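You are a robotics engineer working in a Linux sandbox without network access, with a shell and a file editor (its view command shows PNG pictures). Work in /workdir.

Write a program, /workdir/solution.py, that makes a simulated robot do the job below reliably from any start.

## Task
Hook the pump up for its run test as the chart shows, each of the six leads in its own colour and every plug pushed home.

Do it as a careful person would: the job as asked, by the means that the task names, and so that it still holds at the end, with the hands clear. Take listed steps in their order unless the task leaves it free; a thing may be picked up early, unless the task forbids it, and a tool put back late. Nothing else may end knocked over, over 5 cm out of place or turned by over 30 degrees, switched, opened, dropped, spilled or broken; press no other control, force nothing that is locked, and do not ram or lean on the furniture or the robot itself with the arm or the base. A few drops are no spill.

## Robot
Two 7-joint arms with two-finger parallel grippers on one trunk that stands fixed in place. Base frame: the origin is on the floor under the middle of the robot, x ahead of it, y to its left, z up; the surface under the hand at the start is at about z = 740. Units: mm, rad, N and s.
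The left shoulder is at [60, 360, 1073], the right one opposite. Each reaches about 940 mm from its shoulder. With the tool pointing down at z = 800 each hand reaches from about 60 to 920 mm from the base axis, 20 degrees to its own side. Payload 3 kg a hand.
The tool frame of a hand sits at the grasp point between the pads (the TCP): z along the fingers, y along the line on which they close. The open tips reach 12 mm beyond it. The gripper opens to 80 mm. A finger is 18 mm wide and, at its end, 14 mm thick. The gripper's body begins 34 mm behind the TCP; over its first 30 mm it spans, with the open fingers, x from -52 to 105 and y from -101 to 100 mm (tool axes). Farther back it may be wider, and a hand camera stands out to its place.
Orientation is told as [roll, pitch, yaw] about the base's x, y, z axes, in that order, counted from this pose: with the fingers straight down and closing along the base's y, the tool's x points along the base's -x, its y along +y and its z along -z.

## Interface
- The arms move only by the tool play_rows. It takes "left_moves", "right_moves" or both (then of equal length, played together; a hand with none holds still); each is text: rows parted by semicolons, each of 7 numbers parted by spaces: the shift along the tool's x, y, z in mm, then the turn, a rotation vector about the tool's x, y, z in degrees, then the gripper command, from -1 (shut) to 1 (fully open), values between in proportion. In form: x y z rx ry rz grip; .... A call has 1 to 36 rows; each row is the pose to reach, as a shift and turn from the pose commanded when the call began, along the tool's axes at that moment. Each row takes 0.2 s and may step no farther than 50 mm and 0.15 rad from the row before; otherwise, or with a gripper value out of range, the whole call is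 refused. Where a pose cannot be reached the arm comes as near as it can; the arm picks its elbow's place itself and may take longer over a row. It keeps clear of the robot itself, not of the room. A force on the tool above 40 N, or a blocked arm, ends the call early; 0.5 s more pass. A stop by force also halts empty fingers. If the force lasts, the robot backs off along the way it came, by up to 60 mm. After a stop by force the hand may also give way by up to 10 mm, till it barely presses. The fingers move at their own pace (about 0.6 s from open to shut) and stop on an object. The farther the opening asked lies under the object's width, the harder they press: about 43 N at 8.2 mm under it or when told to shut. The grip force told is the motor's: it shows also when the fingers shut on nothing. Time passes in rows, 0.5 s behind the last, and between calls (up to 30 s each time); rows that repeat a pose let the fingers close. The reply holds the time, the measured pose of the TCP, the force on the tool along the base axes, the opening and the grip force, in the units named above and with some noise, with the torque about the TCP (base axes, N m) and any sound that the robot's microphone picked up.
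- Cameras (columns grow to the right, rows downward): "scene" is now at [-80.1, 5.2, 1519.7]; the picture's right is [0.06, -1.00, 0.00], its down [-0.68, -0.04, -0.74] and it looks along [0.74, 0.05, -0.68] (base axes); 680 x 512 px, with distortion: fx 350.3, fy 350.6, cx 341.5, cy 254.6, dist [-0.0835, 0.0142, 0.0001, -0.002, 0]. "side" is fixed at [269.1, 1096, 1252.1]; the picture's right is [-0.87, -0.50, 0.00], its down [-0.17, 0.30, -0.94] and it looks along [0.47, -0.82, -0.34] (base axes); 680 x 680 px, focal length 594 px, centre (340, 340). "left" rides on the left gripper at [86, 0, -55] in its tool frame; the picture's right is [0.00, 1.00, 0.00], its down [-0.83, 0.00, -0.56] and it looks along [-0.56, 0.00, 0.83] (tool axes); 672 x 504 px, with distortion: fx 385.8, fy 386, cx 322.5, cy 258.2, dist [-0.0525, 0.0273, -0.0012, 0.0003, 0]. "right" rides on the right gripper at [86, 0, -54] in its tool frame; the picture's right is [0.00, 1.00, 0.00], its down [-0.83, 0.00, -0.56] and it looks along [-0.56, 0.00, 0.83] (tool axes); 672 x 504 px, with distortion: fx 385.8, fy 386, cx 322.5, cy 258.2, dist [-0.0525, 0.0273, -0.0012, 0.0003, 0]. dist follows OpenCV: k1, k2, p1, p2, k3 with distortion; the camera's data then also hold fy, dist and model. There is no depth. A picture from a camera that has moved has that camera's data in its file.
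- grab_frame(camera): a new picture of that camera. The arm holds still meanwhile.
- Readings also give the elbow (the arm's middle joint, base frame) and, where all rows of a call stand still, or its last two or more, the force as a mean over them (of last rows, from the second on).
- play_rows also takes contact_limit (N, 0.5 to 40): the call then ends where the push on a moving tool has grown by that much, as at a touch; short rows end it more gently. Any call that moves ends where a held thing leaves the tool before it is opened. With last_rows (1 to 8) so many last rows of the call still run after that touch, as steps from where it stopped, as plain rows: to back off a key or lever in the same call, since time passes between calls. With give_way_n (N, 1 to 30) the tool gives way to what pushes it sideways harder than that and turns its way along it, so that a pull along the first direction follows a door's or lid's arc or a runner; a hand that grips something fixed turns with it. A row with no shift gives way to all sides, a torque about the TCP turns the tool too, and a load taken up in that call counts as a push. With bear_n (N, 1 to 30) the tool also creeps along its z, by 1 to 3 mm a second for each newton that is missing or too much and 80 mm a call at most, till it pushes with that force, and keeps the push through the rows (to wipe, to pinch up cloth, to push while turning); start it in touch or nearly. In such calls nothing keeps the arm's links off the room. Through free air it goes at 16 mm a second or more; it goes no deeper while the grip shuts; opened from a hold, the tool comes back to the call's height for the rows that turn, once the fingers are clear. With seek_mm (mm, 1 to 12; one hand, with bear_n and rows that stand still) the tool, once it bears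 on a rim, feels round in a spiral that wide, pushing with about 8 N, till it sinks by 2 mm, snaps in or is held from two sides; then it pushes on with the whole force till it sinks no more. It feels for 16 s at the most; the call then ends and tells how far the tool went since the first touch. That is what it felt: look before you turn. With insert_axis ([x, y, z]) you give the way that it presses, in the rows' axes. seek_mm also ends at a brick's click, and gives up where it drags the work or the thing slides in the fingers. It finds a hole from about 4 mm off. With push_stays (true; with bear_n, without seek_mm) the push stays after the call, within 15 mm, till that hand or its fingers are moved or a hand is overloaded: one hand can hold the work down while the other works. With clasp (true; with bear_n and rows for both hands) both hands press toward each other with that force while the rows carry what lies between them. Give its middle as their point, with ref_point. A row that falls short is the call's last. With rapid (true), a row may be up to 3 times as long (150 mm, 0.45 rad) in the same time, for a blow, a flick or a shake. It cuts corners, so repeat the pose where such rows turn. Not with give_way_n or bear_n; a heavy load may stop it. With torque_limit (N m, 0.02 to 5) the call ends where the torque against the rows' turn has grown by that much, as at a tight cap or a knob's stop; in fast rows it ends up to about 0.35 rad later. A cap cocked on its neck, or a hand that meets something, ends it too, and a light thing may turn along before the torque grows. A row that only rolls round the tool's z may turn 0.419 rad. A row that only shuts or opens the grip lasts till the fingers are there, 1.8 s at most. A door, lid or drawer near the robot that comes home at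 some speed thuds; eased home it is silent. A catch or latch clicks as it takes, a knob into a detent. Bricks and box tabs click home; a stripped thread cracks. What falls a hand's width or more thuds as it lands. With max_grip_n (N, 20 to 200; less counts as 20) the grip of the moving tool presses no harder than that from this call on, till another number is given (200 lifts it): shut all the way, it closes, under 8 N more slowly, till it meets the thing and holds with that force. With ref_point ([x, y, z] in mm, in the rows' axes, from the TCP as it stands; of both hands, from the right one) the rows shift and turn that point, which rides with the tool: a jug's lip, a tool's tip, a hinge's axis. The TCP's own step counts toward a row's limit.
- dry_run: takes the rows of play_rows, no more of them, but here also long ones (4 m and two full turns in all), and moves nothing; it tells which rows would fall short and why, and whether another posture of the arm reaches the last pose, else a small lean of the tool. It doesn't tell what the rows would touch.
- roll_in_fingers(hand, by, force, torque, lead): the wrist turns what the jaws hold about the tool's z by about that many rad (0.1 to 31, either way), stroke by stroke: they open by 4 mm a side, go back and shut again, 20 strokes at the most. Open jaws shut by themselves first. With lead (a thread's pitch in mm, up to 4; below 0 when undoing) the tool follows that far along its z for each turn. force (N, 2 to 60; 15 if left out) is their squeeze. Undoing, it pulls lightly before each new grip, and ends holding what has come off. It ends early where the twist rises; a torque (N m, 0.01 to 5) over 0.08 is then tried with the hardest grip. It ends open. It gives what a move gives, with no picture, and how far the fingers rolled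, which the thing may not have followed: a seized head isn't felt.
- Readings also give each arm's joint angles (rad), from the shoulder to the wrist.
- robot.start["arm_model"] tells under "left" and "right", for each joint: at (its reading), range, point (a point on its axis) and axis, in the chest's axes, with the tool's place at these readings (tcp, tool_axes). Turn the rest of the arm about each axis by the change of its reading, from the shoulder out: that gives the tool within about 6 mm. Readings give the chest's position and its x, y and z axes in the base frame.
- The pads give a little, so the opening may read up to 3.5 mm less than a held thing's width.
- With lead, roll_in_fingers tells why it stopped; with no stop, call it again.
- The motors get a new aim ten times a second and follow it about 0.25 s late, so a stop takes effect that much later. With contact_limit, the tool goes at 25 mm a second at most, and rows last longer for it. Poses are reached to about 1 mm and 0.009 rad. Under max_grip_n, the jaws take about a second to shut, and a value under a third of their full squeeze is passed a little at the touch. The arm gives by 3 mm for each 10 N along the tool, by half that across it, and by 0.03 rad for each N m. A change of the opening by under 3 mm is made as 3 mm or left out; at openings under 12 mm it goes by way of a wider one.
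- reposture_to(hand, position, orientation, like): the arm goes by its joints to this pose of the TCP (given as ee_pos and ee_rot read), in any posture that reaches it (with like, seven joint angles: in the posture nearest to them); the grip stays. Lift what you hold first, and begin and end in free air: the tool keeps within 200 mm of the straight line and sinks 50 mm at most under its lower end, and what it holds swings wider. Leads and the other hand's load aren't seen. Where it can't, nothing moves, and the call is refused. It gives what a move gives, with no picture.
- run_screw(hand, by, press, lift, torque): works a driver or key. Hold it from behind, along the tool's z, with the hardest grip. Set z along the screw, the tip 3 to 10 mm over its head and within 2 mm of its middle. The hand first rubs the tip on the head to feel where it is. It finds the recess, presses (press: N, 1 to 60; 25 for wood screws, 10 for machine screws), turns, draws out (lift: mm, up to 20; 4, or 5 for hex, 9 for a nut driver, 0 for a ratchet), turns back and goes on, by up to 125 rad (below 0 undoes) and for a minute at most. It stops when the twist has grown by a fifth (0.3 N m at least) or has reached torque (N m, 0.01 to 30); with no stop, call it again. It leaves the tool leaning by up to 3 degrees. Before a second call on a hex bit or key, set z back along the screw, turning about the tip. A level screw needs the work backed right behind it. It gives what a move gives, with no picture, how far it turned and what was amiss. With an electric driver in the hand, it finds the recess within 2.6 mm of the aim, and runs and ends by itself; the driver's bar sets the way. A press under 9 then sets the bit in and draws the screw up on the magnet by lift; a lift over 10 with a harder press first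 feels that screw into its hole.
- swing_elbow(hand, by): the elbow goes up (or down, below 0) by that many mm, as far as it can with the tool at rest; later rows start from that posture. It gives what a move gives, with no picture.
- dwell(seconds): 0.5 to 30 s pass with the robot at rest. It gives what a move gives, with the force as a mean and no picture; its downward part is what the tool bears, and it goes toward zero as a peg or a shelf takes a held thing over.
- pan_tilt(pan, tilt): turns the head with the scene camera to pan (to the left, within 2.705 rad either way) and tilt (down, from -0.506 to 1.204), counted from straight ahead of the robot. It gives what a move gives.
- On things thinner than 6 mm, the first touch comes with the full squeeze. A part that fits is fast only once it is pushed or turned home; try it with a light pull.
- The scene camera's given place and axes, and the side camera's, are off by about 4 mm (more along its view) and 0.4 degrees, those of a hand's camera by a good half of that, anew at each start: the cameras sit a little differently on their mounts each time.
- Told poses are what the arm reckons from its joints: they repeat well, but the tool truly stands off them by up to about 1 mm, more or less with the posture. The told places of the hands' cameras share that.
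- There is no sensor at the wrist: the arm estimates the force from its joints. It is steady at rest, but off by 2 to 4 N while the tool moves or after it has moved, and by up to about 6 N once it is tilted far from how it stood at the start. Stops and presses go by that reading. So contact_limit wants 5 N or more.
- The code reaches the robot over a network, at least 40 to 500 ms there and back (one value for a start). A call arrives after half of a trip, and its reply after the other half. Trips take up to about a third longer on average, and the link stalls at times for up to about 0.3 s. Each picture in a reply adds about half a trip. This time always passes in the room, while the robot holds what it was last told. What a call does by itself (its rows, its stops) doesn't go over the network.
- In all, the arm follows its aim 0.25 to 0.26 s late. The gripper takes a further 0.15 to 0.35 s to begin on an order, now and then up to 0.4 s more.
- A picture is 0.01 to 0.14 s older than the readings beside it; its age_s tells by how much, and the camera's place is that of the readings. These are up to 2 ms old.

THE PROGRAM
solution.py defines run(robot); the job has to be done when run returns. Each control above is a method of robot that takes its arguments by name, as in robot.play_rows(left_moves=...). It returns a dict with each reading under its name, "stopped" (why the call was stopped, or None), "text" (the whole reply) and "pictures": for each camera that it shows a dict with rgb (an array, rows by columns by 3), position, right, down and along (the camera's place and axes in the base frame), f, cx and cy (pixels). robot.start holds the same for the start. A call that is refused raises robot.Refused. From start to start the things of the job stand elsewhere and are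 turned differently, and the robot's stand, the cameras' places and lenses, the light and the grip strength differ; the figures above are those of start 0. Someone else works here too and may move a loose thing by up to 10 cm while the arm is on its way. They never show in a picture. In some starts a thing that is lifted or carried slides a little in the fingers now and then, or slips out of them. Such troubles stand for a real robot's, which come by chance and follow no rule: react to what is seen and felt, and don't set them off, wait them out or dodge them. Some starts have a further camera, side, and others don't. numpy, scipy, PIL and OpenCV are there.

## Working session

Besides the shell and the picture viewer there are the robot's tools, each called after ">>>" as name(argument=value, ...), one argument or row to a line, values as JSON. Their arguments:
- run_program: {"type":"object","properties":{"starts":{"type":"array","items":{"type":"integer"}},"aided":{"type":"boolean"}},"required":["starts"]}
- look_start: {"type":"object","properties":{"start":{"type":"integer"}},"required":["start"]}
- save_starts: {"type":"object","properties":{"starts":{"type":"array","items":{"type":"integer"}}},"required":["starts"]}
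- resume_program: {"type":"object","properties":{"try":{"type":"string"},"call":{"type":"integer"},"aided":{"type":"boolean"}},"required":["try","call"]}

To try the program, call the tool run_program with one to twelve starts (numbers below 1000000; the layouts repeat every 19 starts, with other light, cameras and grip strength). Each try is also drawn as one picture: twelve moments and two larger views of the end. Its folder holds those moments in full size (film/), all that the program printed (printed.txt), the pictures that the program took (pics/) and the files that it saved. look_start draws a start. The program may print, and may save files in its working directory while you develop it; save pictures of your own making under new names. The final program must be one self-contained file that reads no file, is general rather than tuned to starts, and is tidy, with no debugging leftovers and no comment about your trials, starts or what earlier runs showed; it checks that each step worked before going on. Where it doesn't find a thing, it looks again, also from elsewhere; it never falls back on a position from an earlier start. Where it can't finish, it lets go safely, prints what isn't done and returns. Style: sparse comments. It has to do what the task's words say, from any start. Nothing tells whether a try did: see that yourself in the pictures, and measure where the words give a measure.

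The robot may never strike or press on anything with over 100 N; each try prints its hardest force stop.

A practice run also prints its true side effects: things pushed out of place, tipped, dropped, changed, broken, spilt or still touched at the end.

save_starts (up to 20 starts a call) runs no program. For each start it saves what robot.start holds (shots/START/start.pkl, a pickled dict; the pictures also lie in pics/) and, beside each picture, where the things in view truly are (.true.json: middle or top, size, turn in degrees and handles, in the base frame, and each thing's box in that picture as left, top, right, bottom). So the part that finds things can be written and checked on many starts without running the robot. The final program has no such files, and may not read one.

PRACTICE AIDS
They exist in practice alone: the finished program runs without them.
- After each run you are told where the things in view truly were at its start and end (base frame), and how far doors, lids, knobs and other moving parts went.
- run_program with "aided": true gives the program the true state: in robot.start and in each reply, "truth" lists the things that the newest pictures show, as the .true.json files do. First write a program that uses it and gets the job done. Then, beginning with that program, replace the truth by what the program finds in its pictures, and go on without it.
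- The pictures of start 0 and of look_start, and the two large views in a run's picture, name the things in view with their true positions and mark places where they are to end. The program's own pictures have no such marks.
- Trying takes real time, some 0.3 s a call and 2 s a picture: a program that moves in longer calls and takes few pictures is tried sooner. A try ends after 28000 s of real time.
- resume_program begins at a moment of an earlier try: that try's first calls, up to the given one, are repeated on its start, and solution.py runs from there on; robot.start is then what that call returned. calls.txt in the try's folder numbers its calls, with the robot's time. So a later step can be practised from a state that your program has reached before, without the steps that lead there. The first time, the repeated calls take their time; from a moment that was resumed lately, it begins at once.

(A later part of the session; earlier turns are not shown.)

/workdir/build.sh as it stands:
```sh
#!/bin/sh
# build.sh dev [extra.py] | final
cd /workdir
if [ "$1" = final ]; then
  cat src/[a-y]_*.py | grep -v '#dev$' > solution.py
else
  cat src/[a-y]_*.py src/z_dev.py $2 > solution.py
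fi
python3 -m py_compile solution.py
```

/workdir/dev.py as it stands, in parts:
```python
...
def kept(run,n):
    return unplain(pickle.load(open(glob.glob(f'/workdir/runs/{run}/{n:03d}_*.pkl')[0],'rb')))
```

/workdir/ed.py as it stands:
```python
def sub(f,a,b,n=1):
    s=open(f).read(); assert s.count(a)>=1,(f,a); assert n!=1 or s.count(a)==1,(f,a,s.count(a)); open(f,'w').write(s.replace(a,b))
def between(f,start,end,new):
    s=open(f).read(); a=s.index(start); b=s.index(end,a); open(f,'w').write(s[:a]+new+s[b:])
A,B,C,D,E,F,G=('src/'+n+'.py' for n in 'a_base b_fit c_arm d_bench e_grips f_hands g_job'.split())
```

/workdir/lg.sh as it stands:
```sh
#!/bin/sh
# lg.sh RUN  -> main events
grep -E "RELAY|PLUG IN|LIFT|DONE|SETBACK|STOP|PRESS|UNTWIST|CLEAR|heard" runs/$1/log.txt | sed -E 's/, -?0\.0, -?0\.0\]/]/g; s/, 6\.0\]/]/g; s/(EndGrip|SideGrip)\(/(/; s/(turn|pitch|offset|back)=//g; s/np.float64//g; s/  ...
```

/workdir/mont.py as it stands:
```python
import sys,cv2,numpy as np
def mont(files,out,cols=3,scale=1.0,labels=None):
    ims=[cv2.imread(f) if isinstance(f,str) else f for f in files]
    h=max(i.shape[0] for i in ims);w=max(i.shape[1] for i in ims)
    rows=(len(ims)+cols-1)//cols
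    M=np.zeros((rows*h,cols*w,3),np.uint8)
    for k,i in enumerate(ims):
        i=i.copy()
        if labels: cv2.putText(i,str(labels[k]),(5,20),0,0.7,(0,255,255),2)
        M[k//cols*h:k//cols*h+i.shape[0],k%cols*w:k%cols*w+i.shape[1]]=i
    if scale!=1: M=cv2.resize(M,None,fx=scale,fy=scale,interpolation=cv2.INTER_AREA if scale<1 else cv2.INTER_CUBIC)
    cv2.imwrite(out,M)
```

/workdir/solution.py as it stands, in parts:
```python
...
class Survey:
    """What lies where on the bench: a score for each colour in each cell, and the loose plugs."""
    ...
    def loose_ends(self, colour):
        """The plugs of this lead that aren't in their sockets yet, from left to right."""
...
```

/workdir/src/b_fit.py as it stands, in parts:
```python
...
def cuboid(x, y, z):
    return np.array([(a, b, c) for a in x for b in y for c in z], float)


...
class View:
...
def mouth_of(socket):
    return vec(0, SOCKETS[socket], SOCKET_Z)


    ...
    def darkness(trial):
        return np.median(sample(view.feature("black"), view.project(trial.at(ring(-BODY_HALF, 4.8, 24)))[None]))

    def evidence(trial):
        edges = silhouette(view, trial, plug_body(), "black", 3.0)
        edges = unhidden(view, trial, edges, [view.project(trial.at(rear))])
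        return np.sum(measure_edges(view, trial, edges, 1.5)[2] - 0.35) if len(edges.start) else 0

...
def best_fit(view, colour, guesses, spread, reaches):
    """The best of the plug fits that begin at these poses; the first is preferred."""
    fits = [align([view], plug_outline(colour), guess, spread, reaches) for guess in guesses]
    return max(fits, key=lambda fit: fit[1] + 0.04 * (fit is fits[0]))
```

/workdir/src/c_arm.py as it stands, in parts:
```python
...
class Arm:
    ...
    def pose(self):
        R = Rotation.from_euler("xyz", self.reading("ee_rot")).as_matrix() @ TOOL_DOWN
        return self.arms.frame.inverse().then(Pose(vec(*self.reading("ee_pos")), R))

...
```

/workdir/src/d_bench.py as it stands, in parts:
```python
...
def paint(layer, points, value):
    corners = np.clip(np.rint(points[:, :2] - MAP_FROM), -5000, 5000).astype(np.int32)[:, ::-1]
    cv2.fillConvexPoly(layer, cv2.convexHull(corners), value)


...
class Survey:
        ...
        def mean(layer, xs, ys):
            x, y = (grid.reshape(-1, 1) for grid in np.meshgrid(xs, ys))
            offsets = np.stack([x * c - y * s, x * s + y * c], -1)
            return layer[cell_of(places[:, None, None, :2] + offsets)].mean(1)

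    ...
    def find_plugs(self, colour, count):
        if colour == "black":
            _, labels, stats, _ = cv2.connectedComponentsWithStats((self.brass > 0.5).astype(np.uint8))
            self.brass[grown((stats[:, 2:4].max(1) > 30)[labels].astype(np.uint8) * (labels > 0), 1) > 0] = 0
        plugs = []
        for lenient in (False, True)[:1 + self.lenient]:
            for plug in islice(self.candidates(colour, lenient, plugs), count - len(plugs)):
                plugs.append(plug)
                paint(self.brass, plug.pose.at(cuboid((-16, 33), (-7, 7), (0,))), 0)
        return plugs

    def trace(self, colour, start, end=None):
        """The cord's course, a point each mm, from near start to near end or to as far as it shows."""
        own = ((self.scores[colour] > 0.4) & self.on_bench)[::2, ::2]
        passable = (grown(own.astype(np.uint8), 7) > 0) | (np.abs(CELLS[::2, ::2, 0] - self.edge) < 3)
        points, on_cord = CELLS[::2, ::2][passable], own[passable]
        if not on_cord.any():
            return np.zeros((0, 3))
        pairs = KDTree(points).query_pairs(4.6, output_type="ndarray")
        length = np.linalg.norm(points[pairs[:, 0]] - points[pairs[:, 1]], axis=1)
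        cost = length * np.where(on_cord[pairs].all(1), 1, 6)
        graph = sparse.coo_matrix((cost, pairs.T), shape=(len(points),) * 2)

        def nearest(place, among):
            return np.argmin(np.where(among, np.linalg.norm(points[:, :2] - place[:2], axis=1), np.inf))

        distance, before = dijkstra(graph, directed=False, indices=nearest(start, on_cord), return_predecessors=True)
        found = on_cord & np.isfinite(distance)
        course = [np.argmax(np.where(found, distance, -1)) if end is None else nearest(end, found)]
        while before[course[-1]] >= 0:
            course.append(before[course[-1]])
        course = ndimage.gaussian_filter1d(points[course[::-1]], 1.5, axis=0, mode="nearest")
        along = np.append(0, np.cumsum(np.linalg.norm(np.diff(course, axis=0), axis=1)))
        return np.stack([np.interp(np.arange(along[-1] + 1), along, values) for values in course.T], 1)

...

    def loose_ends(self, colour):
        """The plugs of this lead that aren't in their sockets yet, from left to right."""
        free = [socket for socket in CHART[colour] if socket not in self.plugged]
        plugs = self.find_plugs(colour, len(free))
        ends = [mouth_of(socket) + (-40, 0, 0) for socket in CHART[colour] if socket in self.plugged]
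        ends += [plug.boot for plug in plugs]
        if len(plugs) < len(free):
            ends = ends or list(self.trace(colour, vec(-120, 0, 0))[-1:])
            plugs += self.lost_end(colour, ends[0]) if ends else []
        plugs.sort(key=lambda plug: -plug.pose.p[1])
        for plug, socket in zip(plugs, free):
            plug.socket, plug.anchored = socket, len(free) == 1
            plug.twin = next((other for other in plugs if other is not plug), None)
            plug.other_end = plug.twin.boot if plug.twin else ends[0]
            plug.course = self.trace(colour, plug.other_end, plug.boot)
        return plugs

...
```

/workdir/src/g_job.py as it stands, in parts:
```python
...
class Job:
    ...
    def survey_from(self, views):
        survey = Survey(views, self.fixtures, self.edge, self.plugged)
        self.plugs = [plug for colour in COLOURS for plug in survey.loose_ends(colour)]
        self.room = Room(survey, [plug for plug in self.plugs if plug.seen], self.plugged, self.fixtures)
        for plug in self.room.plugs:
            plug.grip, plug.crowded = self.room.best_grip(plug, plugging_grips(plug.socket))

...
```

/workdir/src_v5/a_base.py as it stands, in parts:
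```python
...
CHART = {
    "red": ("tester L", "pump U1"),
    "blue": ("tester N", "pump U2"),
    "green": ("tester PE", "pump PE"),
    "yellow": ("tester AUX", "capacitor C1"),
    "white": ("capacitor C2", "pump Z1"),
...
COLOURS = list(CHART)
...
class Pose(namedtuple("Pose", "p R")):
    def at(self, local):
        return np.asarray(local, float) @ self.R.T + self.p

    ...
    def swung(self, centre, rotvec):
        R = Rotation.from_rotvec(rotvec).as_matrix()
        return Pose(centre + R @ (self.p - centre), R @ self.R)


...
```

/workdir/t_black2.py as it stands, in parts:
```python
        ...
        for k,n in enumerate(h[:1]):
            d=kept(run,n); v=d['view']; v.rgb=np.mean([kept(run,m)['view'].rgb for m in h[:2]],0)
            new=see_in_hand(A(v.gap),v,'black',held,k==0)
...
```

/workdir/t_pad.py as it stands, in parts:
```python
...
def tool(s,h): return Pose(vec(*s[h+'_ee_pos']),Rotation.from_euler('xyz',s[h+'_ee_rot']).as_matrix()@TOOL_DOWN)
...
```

```bash
cd /workdir; cat > e5.py <<'E'
from ed import *
between(B,"    pose, share = max(fits, key=lambda fit: fit[1] + 0.5 * darkness","def best_fit(",'''    fitted, share = max(fits, key=lambda fit: fit[1] + 0.5 * darkness(fit[0]) + 0.04 * (fit is fits[0]))
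    centre, tilts = fitted.at(rear.mean(0)), np.arange(-26, 29)
    trials = [fitted.swung(centre, -np.radians(tilt) * view.tool.R[:, 1]) for tilt in tilts]
    swing = -3 * (centre - pose.at(rear.mean(0)))[2]  # degrees: a plug whose rear has risen has likely tipped ahead
    unlikely = 0.06 * np.abs(tilts) + 0.22 * np.maximum(np.abs(tilts - swing) - abs(swing), 0)
    return trials[np.argmax(ndimage.gaussian_filter1d([evidence(trial) for trial in trials] - unlikely, 0.8))], share


''')
E
python3 e5.py; sed -i "s/ v.rgb=np.mean(\[kept(run,m)\['view'\].rgb for m in h\[:2\]\],0)//" t_black2.py; python3 t_black2.py 016 018 021
```

```text
016_start11 BAD 38: 0.67 tilt -19.1 dtip [-4.1, 0.2, -13.7]
016_start11 OK  66: 0.75 tilt -12.4 dtip [-0.7, -0.3, -2.7]
018_start2 BAD 101: 0.74 tilt 8.3 dtip [-0.1, 0.0, -0.1]
018_start2 BAD 110: 0.78 tilt -5.2 dtip [0.1, 0.2, -1.7]
018_start3 BAD 16: 0.77 tilt -8.7 dtip [3.5, -0.1, 5.7]
018_start3 OK  41: 0.82 tilt -28.3 dtip [-3.5, -0.1, -10.4]
021_start14 BAD 70: 0.67 tilt -10.9 dtip [-3.1, 0.4, 0.7]
021_start14 BAD 75: 0.71 tilt -15.4 dtip [-1.0, 0.5, -2.8]
021_start2 BAD 85: 0.43 tilt 10.6 dtip [0.2, -0.1, 5.8]
021_start2 BAD 96: 0.36 tilt 19.8 dtip [-2.8, 0.4, 13.6]
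```

```bash
cd /workdir; ./build.sh dev; python3 t_fake.py 021_start10 2 4; python3 t_fake.py 021_start2 2 3; python3 - <<'E'
from dev import *
for run,n in (('021_start4',2),('021_start10',20)):
    d=kept(run,n); sv=Survey(d['views'],d['fixtures'],d['edge'],d['plugged'])
    print(run,len(d['views']),[(p.colour,p.seen,p.hanging,p.pose.p.round().tolist()) for p in sv.loose_ends('yellow')])
E
python3 -m pyflakes solution.py 2>&1 | head
```

```text
survey 1.3996984958648682
choices 0.008205413818359375
-0.2 relay yellow [-244.0, 217.0, 6.0][112.3, -0.0] tester AUX
    RELAY  yellow left [-244.0, 217.0, 6.0][112.3, -0.0] to [-167.0, 252.0, 6.0][84.0, -0.0] SideGrip(turn=180, pitch=0, back=0)
    -> began 0.5s dry 9
0.3 relay red [-70.0, -402.0, 6.0][-94.7, 0.0] pump U1
    RELAY  red right [-70.0, -402.0, 6.0][-94.7, 0.0] to [-119.0, -384.0, 6.0][-84.0, -0.0] SideGrip(turn=180, pitch=0, back=0)
    -> began 0.5s dry 9
0.5 relay white [-51.0, -183.0, 6.0][-91.0, -0.0] pump Z1
    RELAY  white right [-51.0, -183.0, 6.0][-91.0, -0.0] to [-125.0, -180.0, 6.0][-84.0, -0.0] EndGrip(turn=90, pitch=30, offset=4)
    -> began 0.3s dry 3
0.5 relay blue [-49.0, 232.0, 6.0][96.5, -0.0] tester N
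    RELAY  blue left [-49.0, 232.0, 6.0][96.5, -0.0] to [-167.0, 252.0, 6.0][84.0, -0.0] EndGrip(turn=-90, pitch=30, offset=4)
    -> began 0.3s dry 3
survey 0.9683902263641357
choices 0.006882190704345703
0.1 relay red [-90.0, 248.0, 6.0][90.7, -0.0] tester L
    RELAY  red left [-90.0, 248.0, 6.0][90.7, -0.0] to [-119.0, 276.0, 6.0][84.0, -0.0] EndGrip(turn=-90, pitch=30, offset=4)
    -> began 0.3s dry 3
0.3 relay black [-72.0, -344.0, 6.0][-70.3, -0.0] pump Z2
    RELAY  black right [-72.0, -344.0, 6.0][-70.3, -0.0] to [-143.0, -360.0, 6.0][-84.0, -0.0] SkewGrip(turn=25, pitch=31, back=3)
    -> began 0.4s dry 6
0.5 relay white [-69.0, 395.0, 6.0][94.2, -0.0] capacitor C2
    RELAY  white left [-69.0, 395.0, 6.0][94.2, -0.0] to [-119.0, 384.0, 6.0][84.0, -0.0] SideGrip(turn=180, pitch=0, back=0)
    -> began 0.5s dry 9
021_start4 4 [('yellow', False, np.True_, [-250.0, -9.0, 4.0]), ('yellow', True, False, [-115.0, -411.0, 6.0])]
021_start10 4 [('yellow', False, np.False_, [-126.0, 210.0, 4.0])]
python3.13: No module named pyflakes
```

```bash
cd /workdir; cat t_look.py; grep survey runs/021_start10/log.txt | awk '{printf "%s ", $4}'; python3 t_look.py 021_start10 2:30:6
```

```text
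from dev import *
import re
def show(run,ns,out,cols=2,scale=1.0,crop=(130,1150)):
    ims=[]
    for n in ns:
        d=kept(run,n)
        standing=[mouth_of(s)+cuboid((-44,0),(-9,9),(-8,8)) for s in d['plugged']]
        sv=Survey(d['views'],d['fixtures'],d['edge'],d['plugged'])
        plugs=[p for c in COLOURS for p in sv.loose_ends(c) if p.seen]
        im=draw_survey(sv,plugs)[70:350,crop[0]:crop[1]].copy()
        cv2.putText(im,str(n),(5,20),0,.7,(255,255,255),2)
        ims.append(im)
    while len(ims)%cols: ims.append(ims[0]*0)
    cv2.imwrite(out,cv2.resize(np.vstack([np.hstack(ims[i:i+cols]) for i in range(0,len(ims),cols)]),None,fx=scale,fy=scale,interpolation=cv2.INTER_AREA))
def surveys(run): return [int(m) for m in re.findall(r'survey (\d+)',open(f'/workdir/runs/{run}/log.txt').read())]
if __name__=='__main__':
    run=sys.argv[1]; ns=surveys(run); a,b,c=map(int,sys.argv[2].split(':'))
    print(ns[a:b:c]); show(run,ns[a:b:c],'v/sv.png',2,0.8)
2 4 6 8 10 12 14 16 20 24 26 30 34 38 40 44 48 52 56 60 64 [6, 20, 40, 64]
```

View /workdir/v/sv.png

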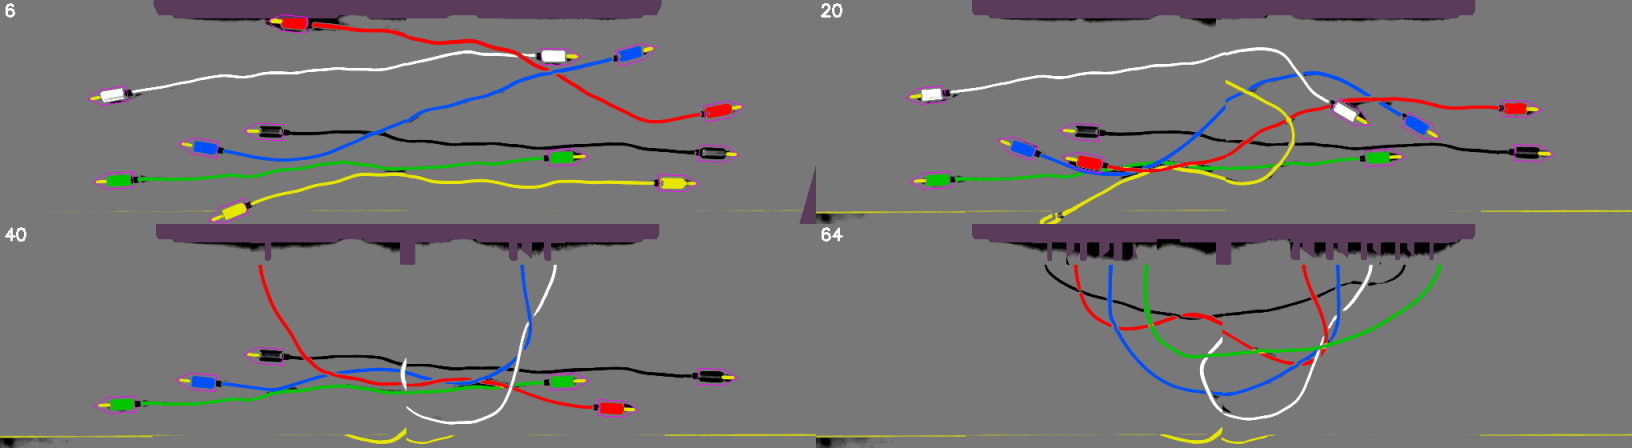

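```bash
cd /workdir; ./lg.sh 021_start10 140 | head -32
```

```text
[8s c18] RELAY  red right [-70.4, -402.2][-94.7] to [-119.0, -384.0][-84.0] (180, 0, 0)
[39s c39] RELAY  blue left [-48.7, 232.2][96.5] to [-167.0, 252.0][84.0] (-90, 30, 4)
[66s c57] RELAY  blue right [-49.1, -277.7][-74.9] to [-137.0, -240.0][-84.0] (90, 30, 4)
[90s c75] RELAY  white right [-51.9, -183.5][-90.2] to [-125.0, -144.0][-84.0] (90, 30, 4)
[115s c93] RELAY  red left [-10.3, 142.9][84.6] to [-185.0, 168.0][84.0] (-90, 35.3, -5)
[129s c100] SETBACK the fingers didn't close on the plug
[145s c109] RELAY  red left [-9.9, 143.1][84.4] to [-185.0, 168.0][84.0] (-90, 35.3, -5)
[159s c116] SETBACK the fingers didn't close on the plug
[174s c125] RELAY  red left [-10.7, 143.2][84.4] to [-185.0, 168.0][84.0] (-90, 34, -3)
[202s c142] PLUG IN yellow capacitor C1 right [-209.8, -329.9][-90.6] (0, 29, 8) 
[239s c161] DONE capacitor C1 True
[245s c168] PLUG IN white pump Z1 right [-120.0, -153.4][-120.4] (0, 29, 8) crowded
[280s c186] DONE pump Z1 True
[286s c197] RELAY  white left [-96.5, 308.7][82.6] to [-119.0, 252.0][84.0] SkewGrip(-18, 31, 3)
[316s c216] PLUG IN white capacitor C2 left [-118.0, 253.5][83.9] (0, 29, 8) 
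[347s c233] DONE capacitor C2 True
[352s c240] PLUG IN blue pump U2 right [-137.4, -241.6][-121.5] (0, 29, 8) 
[390s c259] DONE pump U2 True
[396s c266] PLUG IN red tester L left [-182.9, 175.6][77.8] (0, 33, 11) crowded
[430s c285] DONE tester L True
[437s c297] RELAY  red right [-120.2, -237.5][-83.5] to [-209.0, -252.0][-84.0] (180, 0, 0)
[470s c318] PLUG IN black pump Z2 right [-171.7, -378.8][-92.4] (0, 29, 8) 
[501s c335] DONE pump Z2 True
[506s c342] PLUG IN black tester COM left [-138.3, 180.3][92.1] (0, 33, 11) 
[538s c359] DONE tester COM True
[543s c366] PLUG IN red pump U1 right [-212.5, -255.2][-97.8] (0, 29, 8) 
[575s c383] DONE pump U1 True
[581s c390] PLUG IN blue tester N left [-178.6, 256.2][86.7] (0, 33, 11) crowded
[618s c410] DONE tester N True
[624s c417] PLUG IN green tester PE left [-205.9, 357.4][93.3] (0, 33, 11) 
[659s c435] DONE tester PE True
[665s c442] PLUG IN green pump PE right [-184.5, -196.8][-85.5] (0, 29, 8) 
```

```bash
cd /workdir; cat > e6.py <<'E'
from ed import *
sub(D,'''                paint(self.brass, plug.pose.at(cuboid((-16, 33), (-7, 7), (0,))), 0)
''','''                paint(self.brass, plug.pose.at(cuboid((-16, 33), (-7, 7), (0,))), 0)
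                paint(self.scores["yellow"], plug.pose.at(cuboid((16, 33), (-4, 4), (0,))), 0)
''')
between(D,"        distance, before = dijkstra(graph","        while before[course[-1]] >= 0:",'''        first = nearest(start, on_cord)
        distance, before = dijkstra(graph, directed=False, indices=first, return_predecessors=True)
        reached, shown = np.flatnonzero(before >= 0), np.zeros(len(points))
        for k in reached[np.argsort(distance[reached])]:
            shown[k] = shown[before[k]] + np.linalg.norm(points[k] - points[before[k]]) * (1 if on_cord[k] else -0.3)
        course = [np.argmax(shown) if end is None else nearest(end, on_cord & np.isfinite(distance))]
''')
between(D,"    def loose_ends(self, colour):","        ends = [mouth_of(socket)",'''    def loose_plugs(self):
        free = {colour: [socket for socket in CHART[colour] if socket not in self.plugged] for colour in COLOURS}
        found = {colour: self.find_plugs(colour, len(free[colour])) for colour in COLOURS}
        return [plug for colour in COLOURS for plug in self.lead_ends(colour, found[colour], free[colour])]

    def lead_ends(self, colour, plugs, free):
        """Completes a lead's plugs, and gives them its free sockets from left to right."""
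''')
sub(G,"self.plugs = [plug for colour in COLOURS for plug in survey.loose_ends(colour)]","self.plugs = survey.loose_plugs()")
sub(D,"        first = nearest(start, on_cord)\n        distance, before = dijkstra(graph, directed=False, indices=first,","        distance, before = dijkstra(graph, directed=False, indices=nearest(start, on_cord),")
E
python3 e6.py; grep -l loose_ends *.py; sed -i 's/\[p for c in COLOURS for p in sv.loose_ends(c) if p.seen\]/[p for p in sv.loose_plugs() if p.seen]/' t_look.py; python3 - <<'E'
from dev import *
import time
for run,n in (('021_start4',2),('021_start10',20),('021_start10',24),('021_start10',40)):
    d=kept(run,n); t=time.time(); sv=Survey(d['views'],d['fixtures'],d['edge'],d['plugged'])
    print(run,len(d['views']),[(p.colour,p.seen,p.hanging,p.pose.p.round().tolist(),len(p.course)) for p in sv.loose_plugs() if not p.seen],time.time()-t)
E
./build.sh dev; python3 t_fake.py 021_start4 2 2; rm -rf src_v6; cp -r src src_v6
```

```text
e6.py
solution.py
t_data.py
t_look.py
t_miss.py
021_start4 4 [('yellow', False, np.True_, [-250.0, -9.0, 4.0], 379)] 1.5791735649108887
021_start10 4 [('yellow', False, np.True_, [-247.0, 203.0, 4.0], 422)] 1.565445899963379
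021_start10 4 [] 1.1512186527252197
021_start10 4 [] 0.8492915630340576
survey 1.3627839088439941
choices 0.0063893795013427734
0.0 lift_out yellow [-250.0, -9.0, 4.0][119.6, -0.0] tester AUX
    LIFT yellow right pinch [-228.0, -48.0, 12.0][-63.4, -0.0] 358 of 379 + 128.00 to [-174.0, 12.0, 6.0][84.0, -0.0] via [-265.0, -30.0, 52.0][-63.4, -0.0] [-265.0, -30.0, 218.0][-63.4, -0.0] [-176.0, -3.0, 212.0][-96.0, -0.0] [-185.0, -96.0, 141.0][-96.0, -0.0] [-192.0, -156.0, 26.0][-96.0, -0.0]
    -> began 0.4s dry 5
0.5 relay white [-51.0, -108.0, 6.0][-98.7, 0.0] pump Z1
    RELAY  white right [-51.0, -108.0, 6.0][-98.7, 0.0] to [-168.0, -96.0, 6.0][-84.0, -0.0] EndGrip(turn=90, pitch=30, offset=4)
    -> began 0.3s dry 3
```

>>> run_program(
  starts=[15,16,17,21,29,30,37,25],
)

```text
start 15: the program ran to its end; ended at 839 s after 471 calls; force stops 1, the hardest at 50 N; side effects: none; picture: runs/023_start15/film.png
truly, at the start (base frame, mm): red test lead middle [749.0, -33.0, 743.0]; red test plug middle [736.0, 246.0, 746.0], turned 3.0 degrees; red test plug middle [761.0, -312.0, 746.0], turned -177.0 degrees; blue test lead middle [717.0, 56.0, 743.0]; blue test plug middle [709.0, 335.0, 746.0], turned 2.0 degrees; blue test plug middle [727.0, -224.0, 746.0], turned -178.0 degrees; green test lead middle [613.0, 21.0, 744.0]; green test plug middle [613.0, 299.0, 746.0], turned 4.0 degrees; green test plug middle [619.0, -257.0, 746.0], turned -173.0 degrees; yellow test lead middle [631.0, -96.0, 743.0]; yellow test plug middle [577.0, 171.0, 746.0], turned -5.0 degrees; yellow test plug middle [696.0, -366.0, 746.0], turned -165.0 degrees; white test lead middle [666.0, 65.0, 743.0]; white test plug middle [660.0, 345.0, 746.0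], turned 1.0 degrees; white test plug middle [672.0, -214.0, 746.0], turned -177.0 degrees; black test lead middle [618.0, -59.0, 746.0]
truly, at the end (base frame, mm): red test lead middle [680.0, 3.0, 764.0]; red test plug middle [774.0, 190.0, 782.0], turned -90.0 degrees; red test plug middle [774.0, -114.0, 782.0], turned -90.0 degrees; blue test lead middle [663.0, 27.0, 756.0]; blue test plug middle [774.0, 152.0, 782.0], turned -90.0 degrees; blue test plug middle [774.0, -152.0, 782.0], turned -90.0 degrees; green test lead middle [682.0, -49.0, 763.0]; green test plug middle [774.0, 114.0, 782.0], turned -90.0 degrees; green test plug middle [774.0, -266.0, 782.0], turned -90.0 degrees; yellow test lead middle [687.0, 74.0, 769.0]; yellow test plug middle [774.0, 266.0, 782.0], turned 91.0 degrees; yellow test plug middle [774.0, 19.0, 782.0], turned -90.0 degrees; white test lead middle [693.0, -34.0, 753.0]; white test plug middle [774.0, -19.0, 782.0], turned -90.0 degrees; white test plug middle [774.0, -190.0, 782.0], turned -91.0 degrees; black test lead middle [696.0, -4.0, 771.0]
All six leads are plugged home.

start 16: the program ran to its end; ended at 900 s after 555 calls; force stops 1, the hardest at 40 N; side effects: none; picture: runs/023_start16/film.png
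truly, at the start (base frame, mm): red test lead middle [679.0, 31.0, 747.0]; red test plug middle [756.0, 262.0, 746.0], turned 119.0 degrees; red test plug middle [679.0, -242.0, 746.0], turned 10.0 degrees; blue test lead middle [728.0, 136.0, 744.0]; blue test plug middle [695.0, 414.0, 746.0], turned 9.0 degrees; blue test plug middle [753.0, -142.0, 746.0], turned 179.0 degrees; green test lead middle [728.0, 264.0, 743.0]; green test plug middle [742.0, 543.0, 746.0], turned 174.0 degrees; green test plug middle [717.0, -15.0, 746.0], turned 173.0 degrees; yellow test lead middle [589.0, -21.0, 743.0]; yellow test plug middle [586.0, 258.0, 746.0], turned 1.0 degrees; yellow test plug middle [592.0, -301.0, 746.0], turned -179.0 degrees; white test lead middle [657.0, 210.0, 743.0]; white test plug middle [648.0, 490.0, 746.0], turned 2.0 degrees; white test plug middle [666.0, -69.0, 746.0], turned -178.0 degrees; black test lead middle [636.0, 8.0, 743.0]
truly, at the end (base frame, mm): red test lead middle [664.0, 115.0, 761.0]; red test plug middle [774.0, 290.0, 782.0], turned 90.0 degrees; red test plug middle [774.0, -14.0, 782.0], turned 90.0 degrees; blue test lead middle [650.0, 108.0, 755.0]; blue test plug middle [774.0, 252.0, 782.0], turned -90.0 degrees; blue test plug middle [774.0, -52.0, 782.0], turned -90.0 degrees; green test lead middle [677.0, 41.0, 763.0]; green test plug middle [774.0, 214.0, 782.0], turned 90.0 degrees; green test plug middle [773.0, -166.0, 782.0], turned 89.0 degrees; yellow test lead middle [676.0, 193.0, 763.0]; yellow test plug middle [774.0, 366.0, 782.0], turned -90.0 degrees; yellow test plug middle [774.0, 119.0, 782.0], turned -90.0 degrees; white test lead middle [688.0, 73.0, 762.0]; white test plug middle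 [774.0, 81.0, 782.0], turned -90.0 degrees; white test plug middle [774.0, -90.0, 782.0], turned -90.0 degrees; black test lead middle [696.0, 99.0, 766.0]
Trying anew: stopped in row 7 (right hand): the held thing left the tool; the commanded pose is now the measured one
Trying anew: stopped in row 4 (right hand): the held thing left the tool; the commanded pose is now the measured one
All six leads are plugged home.

start 17: the program ran to its end; ended at 1062 s after 603 calls; force stops 1, the hardest at 40 N; side effects: none; picture: runs/023_start17/film.png
truly, at the start (base frame, mm): red test lead middle [760.0, -120.0, 743.0]; red test plug middle [744.0, 159.0, 746.0], turned 4.0 degrees; red test plug middle [778.0, -399.0, 746.0], turned -177.0 degrees; blue test lead middle [717.0, 20.0, 743.0]; blue test plug middle [721.0, 300.0, 746.0], turned -1.0 degrees; blue test plug middle [715.0, -259.0, 746.0], turned 179.0 degrees; green test lead middle [610.0, 119.0, 743.0]; green test plug middle [617.0, 398.0, 746.0], turned -1.0 degrees; green test plug middle [604.0, -161.0, 746.0], turned 179.0 degrees; yellow test lead middle [574.0, -25.0, 743.0]; yellow test plug middle [571.0, 254.0, 746.0], turned 1.0 degrees; yellow test plug middle [577.0, -304.0, 746.0], turned -179.0 degrees; white test lead middle [767.0, 78.0, 743.0]; white test plug middle [758.0, 357.0, 746.0], turned 2.0 degrees; white test plug middle [776.0, -201.0, 746.0], turned -179.0 degrees; black test lead middle [654.0, 40.0, 743.0]
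truly, at the end (base frame, mm): red test lead middle [649.0, 104.0, 766.0]; red test plug middle [774.0, 240.0, 782.0], turned 89.0 degrees; red test plug middle [774.0, -64.0, 782.0], turned -90.0 degrees; blue test lead middle [662.0, 25.0, 756.0]; blue test plug middle [774.0, 202.0, 782.0], turned -89.0 degrees; blue test plug middle [775.0, -102.0, 782.0], turned -90.0 degrees; green test lead middle [668.0, -22.0, 758.0]; green test plug middle [774.0, 164.0, 782.0], turned -90.0 degrees; green test plug middle [775.0, -216.0, 782.0], turned -90.0 degrees; yellow test lead middle [652.0, 162.0, 756.0]; yellow test plug middle [773.0, 316.0, 782.0], turned -90.0 degrees; yellow test plug middle [774.0, 69.0, 782.0], turned -90.0 degrees; white test lead middle [677.0, 10.0, 756.0]; white test plug middle [774.0, 31.0, 782.0], turned -90.0 degrees; white test plug middle [775.0, -140.0, 782.0], turned -90.0 degrees; black test lead middle [717.0, 51.0, 756.0]
Trying anew: the plug isn't where it was seen
Trying anew: the plug sat badly in the fingers
Trying anew: the fingers didn't close on the plug
All six leads are plugged home.

start 21: the program ran to its end; ended at 921 s after 623 calls; force stops 1, the hardest at 40 N; side effects: none; picture: runs/023_start21/film.png
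truly, at the start (base frame, mm): red test lead middle [724.0, -24.0, 743.0]; red test plug middle [695.0, 252.0, 746.0], turned 1.0 degrees; red test plug middle [751.0, -301.0, 746.0], turned -174.0 degrees; blue test lead middle [695.0, -59.0, 745.0]; blue test plug middle [769.0, 208.0, 746.0], turned -24.0 degrees; blue test plug middle [675.0, -336.0, 746.0], turned -177.0 degrees; green test lead middle [612.0, 74.0, 743.0]; green test plug middle [615.0, 353.0, 746.0], turned -1.0 degrees; green test plug middle [609.0, -206.0, 746.0], turned 179.0 degrees; yellow test lead middle [581.0, -4.0, 743.0]; yellow test plug middle [577.0, 275.0, 746.0], turned 1.0 degrees; yellow test plug middle [585.0, -284.0, 746.0], turned -179.0 degrees; white test lead middle [738.0, 120.0, 743.0]; white test plug middle [717.0, 398.0, 746.0], turned 4.0 degrees; white test plug middle [758.0, -159.0, 746.0], turned -176.0 degrees; black test lead middle [662.0, -74.0, 744.0]
truly, at the end (base frame, mm): red test lead middle [671.0, 45.0, 754.0]; red test plug middle [774.0, 190.0, 782.0], turned -90.0 degrees; red test plug middle [774.0, -114.0, 782.0], turned -90.0 degrees; blue test lead middle [677.0, -14.0, 763.0]; blue test plug middle [774.0, 152.0, 782.0], turned 90.0 degrees; blue test plug middle [775.0, -152.0, 782.0], turned 90.0 degrees; green test lead middle [673.0, -61.0, 761.0]; green test plug middle [774.0, 114.0, 782.0], turned -90.0 degrees; green test plug middle [775.0, -266.0, 782.0], turned -90.0 degrees; yellow test lead middle [673.0, 92.0, 759.0]; yellow test plug middle [774.0, 266.0, 782.0], turned -88.0 degrees; yellow test plug middle [774.0, 19.0, 782.0], turned -90.0 degrees; white test lead middle [646.0, -90.0, 759.0]; white test plug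 middle [774.0, -19.0, 782.0], turned -90.0 degrees; white test plug middle [774.0, -190.0, 782.0], turned 90.0 degrees; black test lead middle [694.0, -1.0, 771.0]
Trying anew: the fingers didn't close on the plug
Trying anew: stopped in row 6 (right hand): the held thing left the tool; the commanded pose is now the measured one
All six leads are plugged home.

start 29: the program ran to its end; ended at 1115 s after 760 calls; force stops 2, the hardest at 45 N; side effects: none; picture: runs/023_start29/film.png
truly, at the start (base frame, mm): red test lead middle [744.0, -126.0, 743.0]; red test plug middle [774.0, 152.0, 746.0], turned -6.0 degrees; red test plug middle [714.0, -404.0, 746.0], turned 174.0 degrees; blue test lead middle [740.0, -43.0, 746.0]; blue test plug middle [736.0, 235.0, 746.0], turned -173.0 degrees; blue test plug middle [738.0, -321.0, 746.0], turned 7.0 degrees; green test lead middle [593.0, 83.0, 743.0]; green test plug middle [580.0, 362.0, 746.0], turned 3.0 degrees; green test plug middle [608.0, -196.0, 746.0], turned -177.0 degrees; yellow test lead middle [576.0, -53.0, 743.0]; yellow test plug middle [540.0, 221.0, 746.0], turned 22.0 degrees; yellow test plug middle [576.0, -332.0, 746.0], turned 179.0 degrees; white test lead middle [718.0, 91.0, 743.0]; white test plug middle [685.0, 369.0, 746.0], turned 9.0 degrees; white test plug middle [733.0, -187.0, 747.0], turned 178.0 degrees; black test lead middle [627.0, -103.0, 743.0]
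truly, at the end (base frame, mm): red test lead middle [687.0, -147.0, 763.0]; red test plug middle [674.0, 42.0, 749.0], turned 29.0 degrees; red test plug middle [774.0, -114.0, 782.0], turned -89.0 degrees; blue test lead middle [655.0, -25.0, 759.0]; blue test plug middle [774.0, 152.0, 782.0], turned -90.0 degrees; blue test plug middle [774.0, -152.0, 782.0], turned -90.0 degrees; green test lead middle [679.0, -102.0, 767.0]; green test plug middle [774.0, 114.0, 782.0], turned -89.0 degrees; green test plug middle [774.0, -266.0, 782.0], turned -91.0 degrees; yellow test lead middle [668.0, 93.0, 760.0]; yellow test plug middle [774.0, 266.0, 782.0], turned -90.0 degrees; yellow test plug middle [774.0, 19.0, 782.0], turned -90.0 degrees; white test lead middle [661.0, -62.0, 760.0]; white test plug middle [774.0, -19.0, 782.0], turned -90.0 degrees; white test plug middle [670.0, -274.0, 746.0], turned 31.0 degrees; black test lead middle [712.0, -3.0, 766.0]
anew: row 2 steps farther than a row can; nothing moved
Trying anew: row 2 steps farther than a row can; nothing moved
Trying anew: row 2 steps farther than a row can; nothing moved
Trying anew: row 2 steps farther than a row can; nothing moved
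Trying anew: row 2 steps farther than a row can; nothing moved
Trying anew: row 2 steps farther than a row can; nothing moved
Trying anew: row 2 steps farther than a row can; nothing moved
Trying anew: row 2 steps farther than a row can; nothing moved
Trying anew: row 2 steps farther than a row can; nothing moved
Trying anew: row 2 steps farther than a row can; nothing moved
Trying anew: row 2 steps farther than a row can; nothing moved
Trying anew: row 2 steps farther than a row can; nothing moved
Trying anew: row 2 steps farther than a row can; nothing moved
Trying anew: row 2 steps farther than a row can; nothing moved
Trying anew: row 2 steps farther than a row can; nothing moved
Trying anew: row 2 steps farther than a row can; nothing moved
Trying anew: row 2 steps farther than a row can; nothing moved
Trying anew: row 2 steps farther than a row can; nothing moved
Trying anew: row 2 steps farther than a row can; nothing moved
Trying anew: row 2 steps farther than a row can; nothing moved
Trying anew: row 2 steps farther than a row can; nothing moved
Trying anew: row 2 steps farther than a row can; nothing moved
Trying anew: row 2 steps farther than a row can; nothing moved
Trying anew: row 2 steps farther than a row can; nothing moved
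Trying anew: row 2 steps farther than a row can; nothing moved
Trying anew: row 2 steps farther than a row can; nothing moved
Trying anew: row 2 steps farther than a row can; nothing moved
Trying anew: row 2 steps farther than a row can; nothing moved
Trying anew: row 2 steps farther than a row can; nothing moved
Trying anew: row 2 steps farther than a row can; nothing moved
Trying anew: row 2 steps farther than a row can; nothing moved
Trying anew: row 2 steps farther than a row can; nothing moved
Trying anew: row 2 steps farther than a row can; nothing moved
Trying anew: row 2 steps farther than a row can; nothing moved
Trying anew: row 2 steps farther than a row can; nothing moved
Trying anew: row 2 steps farther than a row can; nothing moved
Trying anew: row 2 steps farther than a row can; nothing moved
Trying anew: row 2 steps farther than a row can; nothing moved
Stopped: row 1 steps farther than a row can; nothing moved
Not done: red plug in tester L, white plug in pump Z1

start 30: the program ran to its end; ended at 816 s after 553 calls; force stops 0; side effects: none; picture: runs/023_start30/film.png
truly, at the start (base frame, mm): red test lead middle [736.0, -69.0, 743.0]; red test plug middle [730.0, 211.0, 746.0], turned 1.0 degrees; red test plug middle [743.0, -348.0, 746.0], turned -179.0 degrees; blue test lead middle [748.0, 137.0, 743.0]; blue test plug middle [741.0, 416.0, 746.0], turned 1.0 degrees; blue test plug middle [755.0, -143.0, 746.0], turned -179.0 degrees; green test lead middle [608.0, 84.0, 743.0]; green test plug middle [602.0, 363.0, 746.0], turned 1.0 degrees; green test plug middle [614.0, -196.0, 746.0], turned -179.0 degrees; yellow test lead middle [579.0, -4.0, 743.0]; yellow test plug middle [580.0, 275.0, 746.0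], turned 0.0 degrees; yellow test plug middle [578.0, -284.0, 746.0], turned 180.0 degrees; white test lead middle [681.0, 47.0, 743.0]; white test plug middle [699.0, 326.0, 746.0], turned -4.0 degrees; white test plug middle [663.0, -231.0, 746.0], turned 176.0 degrees; black test lead middle [725.0, -184.0, 744.0]
truly, at the end (base frame, mm): red test lead middle [684.0, 44.0, 756.0]; red test plug middle [774.0, 190.0, 782.0], turned -90.0 degrees; red test plug middle [773.0, -114.0, 782.0], turned -90.0 degrees; blue test lead middle [677.0, 37.0, 758.0]; blue test plug middle [774.0, 152.0, 782.0], turned -90.0 degrees; blue test plug middle [774.0, -152.0, 782.0], turned -90.0 degrees; green test lead middle [690.0, -48.0, 765.0]; green test plug middle [774.0, 114.0, 782.0], turned -90.0 degrees; green test plug middle [774.0, -266.0, 782.0], turned -91.0 degrees; yellow test lead middle [668.0, 92.0, 762.0]; yellow test plug middle [774.0, 266.0, 782.0], turned -90.0 degrees; yellow test plug middle [774.0, 19.0, 782.0], turned -90.0 degrees; white test lead middle [679.0, -33.0, 759.0]; white test plug middle [774.0, -19.0, 782.0], turned -90.0 degrees; white test plug middle [774.0, -190.0, 782.0], turned -90.0 degrees; black test lead middle [702.0, -1.0, 763.0]
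Trying anew: the plug sat badly in the fingers
All six leads are plugged home.

start 37: the program ran to its end; ended at 832 s after 469 calls; force stops 0; side effects: none; picture: runs/023_start37/film.png
truly, at the start (base frame, mm): red test lead middle [747.0, -390.0, 743.0]; red test plug middle [776.0, -112.0, 746.0], turned -6.0 degrees; red test plug middle [718.0, -668.0, 746.0], turned 174.0 degrees; blue test lead middle [736.0, -306.0, 743.0]; blue test plug middle [764.0, -28.0, 746.0], turned -6.0 degrees; blue test plug middle [710.0, -585.0, 746.0], turned 174.0 degrees; green test lead middle [612.0, -212.0, 743.0]; green test plug middle [617.0, 67.0, 746.0], turned -1.0 degrees; green test plug middle [633.0, -488.0, 746.0], turned -164.0 degrees; yellow test lead middle [578.0, -313.0, 743.0]; yellow test plug middle [579.0, -34.0, 746.0], turned 0.0 degrees; yellow test plug middle [577.0, -593.0, 746.0], turned 180.0 degrees; white test lead middle [694.0, -151.0, 743.0]; white test plug middle [719.0, 127.0, 746.0], turned -5.0 degrees; white test plug middle [667.0, -430.0, 746.0], turned 175.0 degrees; black test lead middle [611.0, -392.0, 743.0]
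truly, at the end (base frame, mm): red test lead middle [678.0, -255.0, 761.0]; red test plug middle [773.0, -110.0, 782.0], turned -92.0 degrees; red test plug middle [774.0, -414.0, 782.0], turned -90.0 degrees; blue test lead middle [652.0, -284.0, 756.0]; blue test plug middle [773.0, -148.0, 782.0], turned -90.0 degrees; blue test plug middle [775.0, -452.0, 782.0], turned -90.0 degrees; green test lead middle [698.0, -346.0, 764.0]; green test plug middle [775.0, -186.0, 782.0], turned -90.0 degrees; green test plug middle [775.0, -566.0, 782.0], turned -90.0 degrees; yellow test lead middle [642.0, -174.0, 758.0]; yellow test plug middle [774.0, -34.0, 782.0], turned -90.0 degrees; yellow test plug middle [775.0, -281.0, 782.0], turned -90.0 degrees; white test lead middle [667.0, -421.0, 760.0]; white test plug middle [775.0, -319.0, 782.0], turned -90.0 degrees; white test plug middle [775.0, -490.0, 782.0], turned -90.0 degrees; black test lead middle [703.0, -303.0, 762.0]
All six leads are plugged home.

start 25: the program ran to its end; ended at 785 s after 533 calls; force stops 0; side effects: none; picture: runs/023_start25/film.png
truly, at the start (base frame, mm): red test lead middle [703.0, -3.0, 743.0]; red test plug middle [687.0, 276.0, 746.0], turned 9.0 degrees; red test plug middle [718.0, -282.0, 746.0], turned -177.0 degrees; blue test lead middle [713.0, 177.0, 743.0]; blue test plug middle [681.0, 455.0, 746.0], turned 7.0 degrees; blue test plug middle [740.0, -101.0, 747.0], turned -176.0 degrees; green test lead middle [593.0, 118.0, 743.0]; green test plug middle [578.0, 397.0, 746.0], turned 4.0 degrees; green test plug middle [608.0, -161.0, 746.0], turned -177.0 degrees; yellow test lead middle [570.0, 30.0, 743.0]; yellow test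 plug middle [570.0, 309.0, 746.0], turned 2.0 degrees; yellow test plug middle [565.0, -250.0, 746.0], turned 179.0 degrees; white test lead middle [707.0, 80.0, 744.0]; white test plug middle [665.0, 356.0, 746.0], turned 7.0 degrees; white test plug middle [742.0, -197.0, 746.0], turned -172.0 degrees; black test lead middle [747.0, -19.0, 743.0]
truly, at the end (base frame, mm): red test lead middle [674.0, 52.0, 761.0]; red test plug middle [774.0, 240.0, 782.0], turned -90.0 degrees; red test plug middle [774.0, -64.0, 782.0], turned 89.0 degrees; blue test lead middle [676.0, 77.0, 755.0]; blue test plug middle [774.0, 202.0, 782.0], turned -90.0 degrees; blue test plug middle [775.0, -102.0, 782.0], turned -90.0 degrees; green test lead middle [673.0, -17.0, 760.0]; green test plug middle [774.0, 164.0, 782.0], turned -90.0 degrees; green test plug middle [774.0, -216.0, 782.0], turned -90.0 degrees; yellow test lead middle [649.0, 167.0, 757.0]; yellow test plug middle [774.0, 316.0, 782.0], turned -90.0 degrees; yellow test plug middle [774.0, 69.0, 782.0], turned -90.0 degrees; white test lead middle [678.0, -55.0, 759.0]; white test plug middle [774.0, 31.0, 782.0], turned -90.0 degrees; white test plug middle [774.0, -140.0, 782.0], turned -90.0 degrees; black test lead middle [699.0, 50.0, 767.0]
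Trying anew: the plug sat badly in the fingers
All six leads are plugged home.
```

```bash
cd /workdir; ./lg.sh 023_start29 170 | uniq -f2 | head -70
```

```text
[7s c18] RELAY  yellow left [-243.6, 214.9][112.4] to [-165.0, 252.0][84.0] (180, 0, 0)
[35s c42] RELAY  red right [-69.1, -400.3][-94.9] to [-117.0, -384.0][-84.0] (180, 0, 0)
[72s c65] RELAY  blue left [-48.9, 231.4][96.9] to [-117.0, 252.0][84.0] (-90, 30, 4)
[100s c84] RELAY  blue right [-47.0, -285.1][-79.8] to [-141.0, -264.0][-84.0] (90, 30, 4)
[125s c102] RELAY  white right [-51.8, -183.0][-90.4] to [-123.0, -180.0][-84.0] (90, 30, 4)
[150s c121] RELAY  red left [-20.4, 143.5][59.8] to [-183.0, 168.0][84.0] (-78, 34, -3)
[165s c128] SETBACK the fingers didn't close on the plug
[180s c142] RELAY tug red right [-124.7, -386.5][-85.4] to [-117.0, -492.0][-84.0] (0, 0, 0)
[208s c160] RELAY  red left [-53.9, 47.0][76.4] to [-213.0, 48.0][84.0] (-90, 30, 4)
[236s c177] PLUG IN blue tester N left [-130.2, 255.5][85.5] (0, 33, 11) 
[268s c194] DONE tester N True
[271s c198] PLUG IN yellow capacitor C1 right [-206.3, -294.3][-95.2] (0, 29, 8) 
[306s c216] DONE capacitor C1 True
[317s c228] RELAY  green right [-176.9, -193.2][-86.8] to [-195.0, -240.0][-84.0] (90, 30, 4)
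[350s c249] PLUG IN yellow tester AUX left [-167.1, 255.4][88.1] (0, 33, 11) 
[384s c267] DONE tester AUX True
[395s c276] PLUG IN blue pump U2 right [-149.5, -268.7][-78.0] (0, 29, 8) 
[425s c293] DONE pump U2 True
[436s c308] RELAY  black right [-116.3, -306.2][-136.3] to [-165.0, -336.0][-55.0] (180, 22, 0)
[474s c329] PLUG IN black pump Z2 right [-163.8, -351.7][-97.8] (0, 29, 8) 
[509s c351] DONE pump Z2 True
[520s c364] LIFT black left pinch [-136.2, 170.9, 14.3][-66.5, -20.0, 180.0] 494 of 510 + 0.00 to [-177.0, 228.0][84.0] via [-136.2, 170.9, 54.3][-66.5, -20.0, 180.0] [-1
[538s c372] SETBACK the fingers didn't close on the cord
[557s c378] UNTWIST left [-174.1, 420.2, 282.1][-179.9, 8.1, -179.8] [0.815, 0.267, -0.983, 1.969, 0.216, 1.173, -0.271]
[568s c389] RELAY  black left [-144.5, 184.0][98.9] to [-183.0, 228.0][84.0] CordGrip(180, 22, 33)
[615s c412] PLUG IN black tester COM left [-183.4, 225.9][84.3] (0, 33, 11) crowded
[671s c445] DONE tester COM True
[681s c454] PLUG IN green tester PE left [-203.2, 303.1][91.4] (0, 33, 11) 
[720s c473] DONE tester PE True
[731s c482] PLUG IN green pump PE right [-195.5, -243.0][-78.6] (0, 29, 8) 
[775s c507] DONE pump PE True
[785s c516] PLUG IN red pump U1 right [-111.4, -449.8][-85.4] (0, 29, 8) 
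[817s c533] DONE pump U1 True
[827s c547] RELAY  white left [-99.7, 355.5][98.2] to [-165.0, 360.0][84.0] (180, 0, 0)
[864s c569] PLUG IN white capacitor C2 left [-163.9, 359.4][83.5] (0, 29, 8) 
[898s c587] DONE capacitor C2 True
[907s c603] RELAY  white right [-152.3, -166.2][-133.3] to [-165.0, -324.0][-84.0] (90, 30, 4)
[920s c610]    STOP stopped in row 1 (right hand): the force on the tool passed its limit at 43 N
[922s c610] SETBACK the fingers didn't close on the plug
[942s c629] RELAY  white right [-143.0, -172.9][-126.4] to [-165.0, -324.0][-84.0] (90, 30, 4)
[961s c636] SETBACK stopped in row 10 (right hand): the force on the tool changed by as much as was asked
[989s c644] UNTWIST right [-123.5, -235.0, 276.4][-179.6, 15.2, 179.7] [-0.784, 1.164, 1.566, 1.545, -0.976, 1.765, 0.778]
[1006s c661] RELAY  white right [-151.5, -245.3][-112.3] to [-165.0, -324.0][-84.0] (90, 30, 4)
[1023s c668] SETBACK stopped in row 6 (right hand): the force on the tool changed by as much as was asked
[1051s c676] UNTWIST right [-124.5, -234.1, 276.1][-179.5, 15.0, 179.9] [-0.787, 1.147, 1.553, 1.553, -0.963, 1.751, 0.773]
[1070s c691] LIFT white right pinch [-120.7, -183.5, 14.3][-86.5, -20.0, 180.0] 223 of 274 + 0 to [-165.0, -324.0][-84.0] via [-120.7, -183.5, 54.3][-86.5, -20.0, 180.0] 
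[1098s c702] SETBACK a hand fell short of its aim
[1098s c703]    STOP stopped in row 1 (right hand): the force on the tool passed its limit at 45 N
[1110s c706] SETBACK row 2 steps farther than a row can; nothing moved
```

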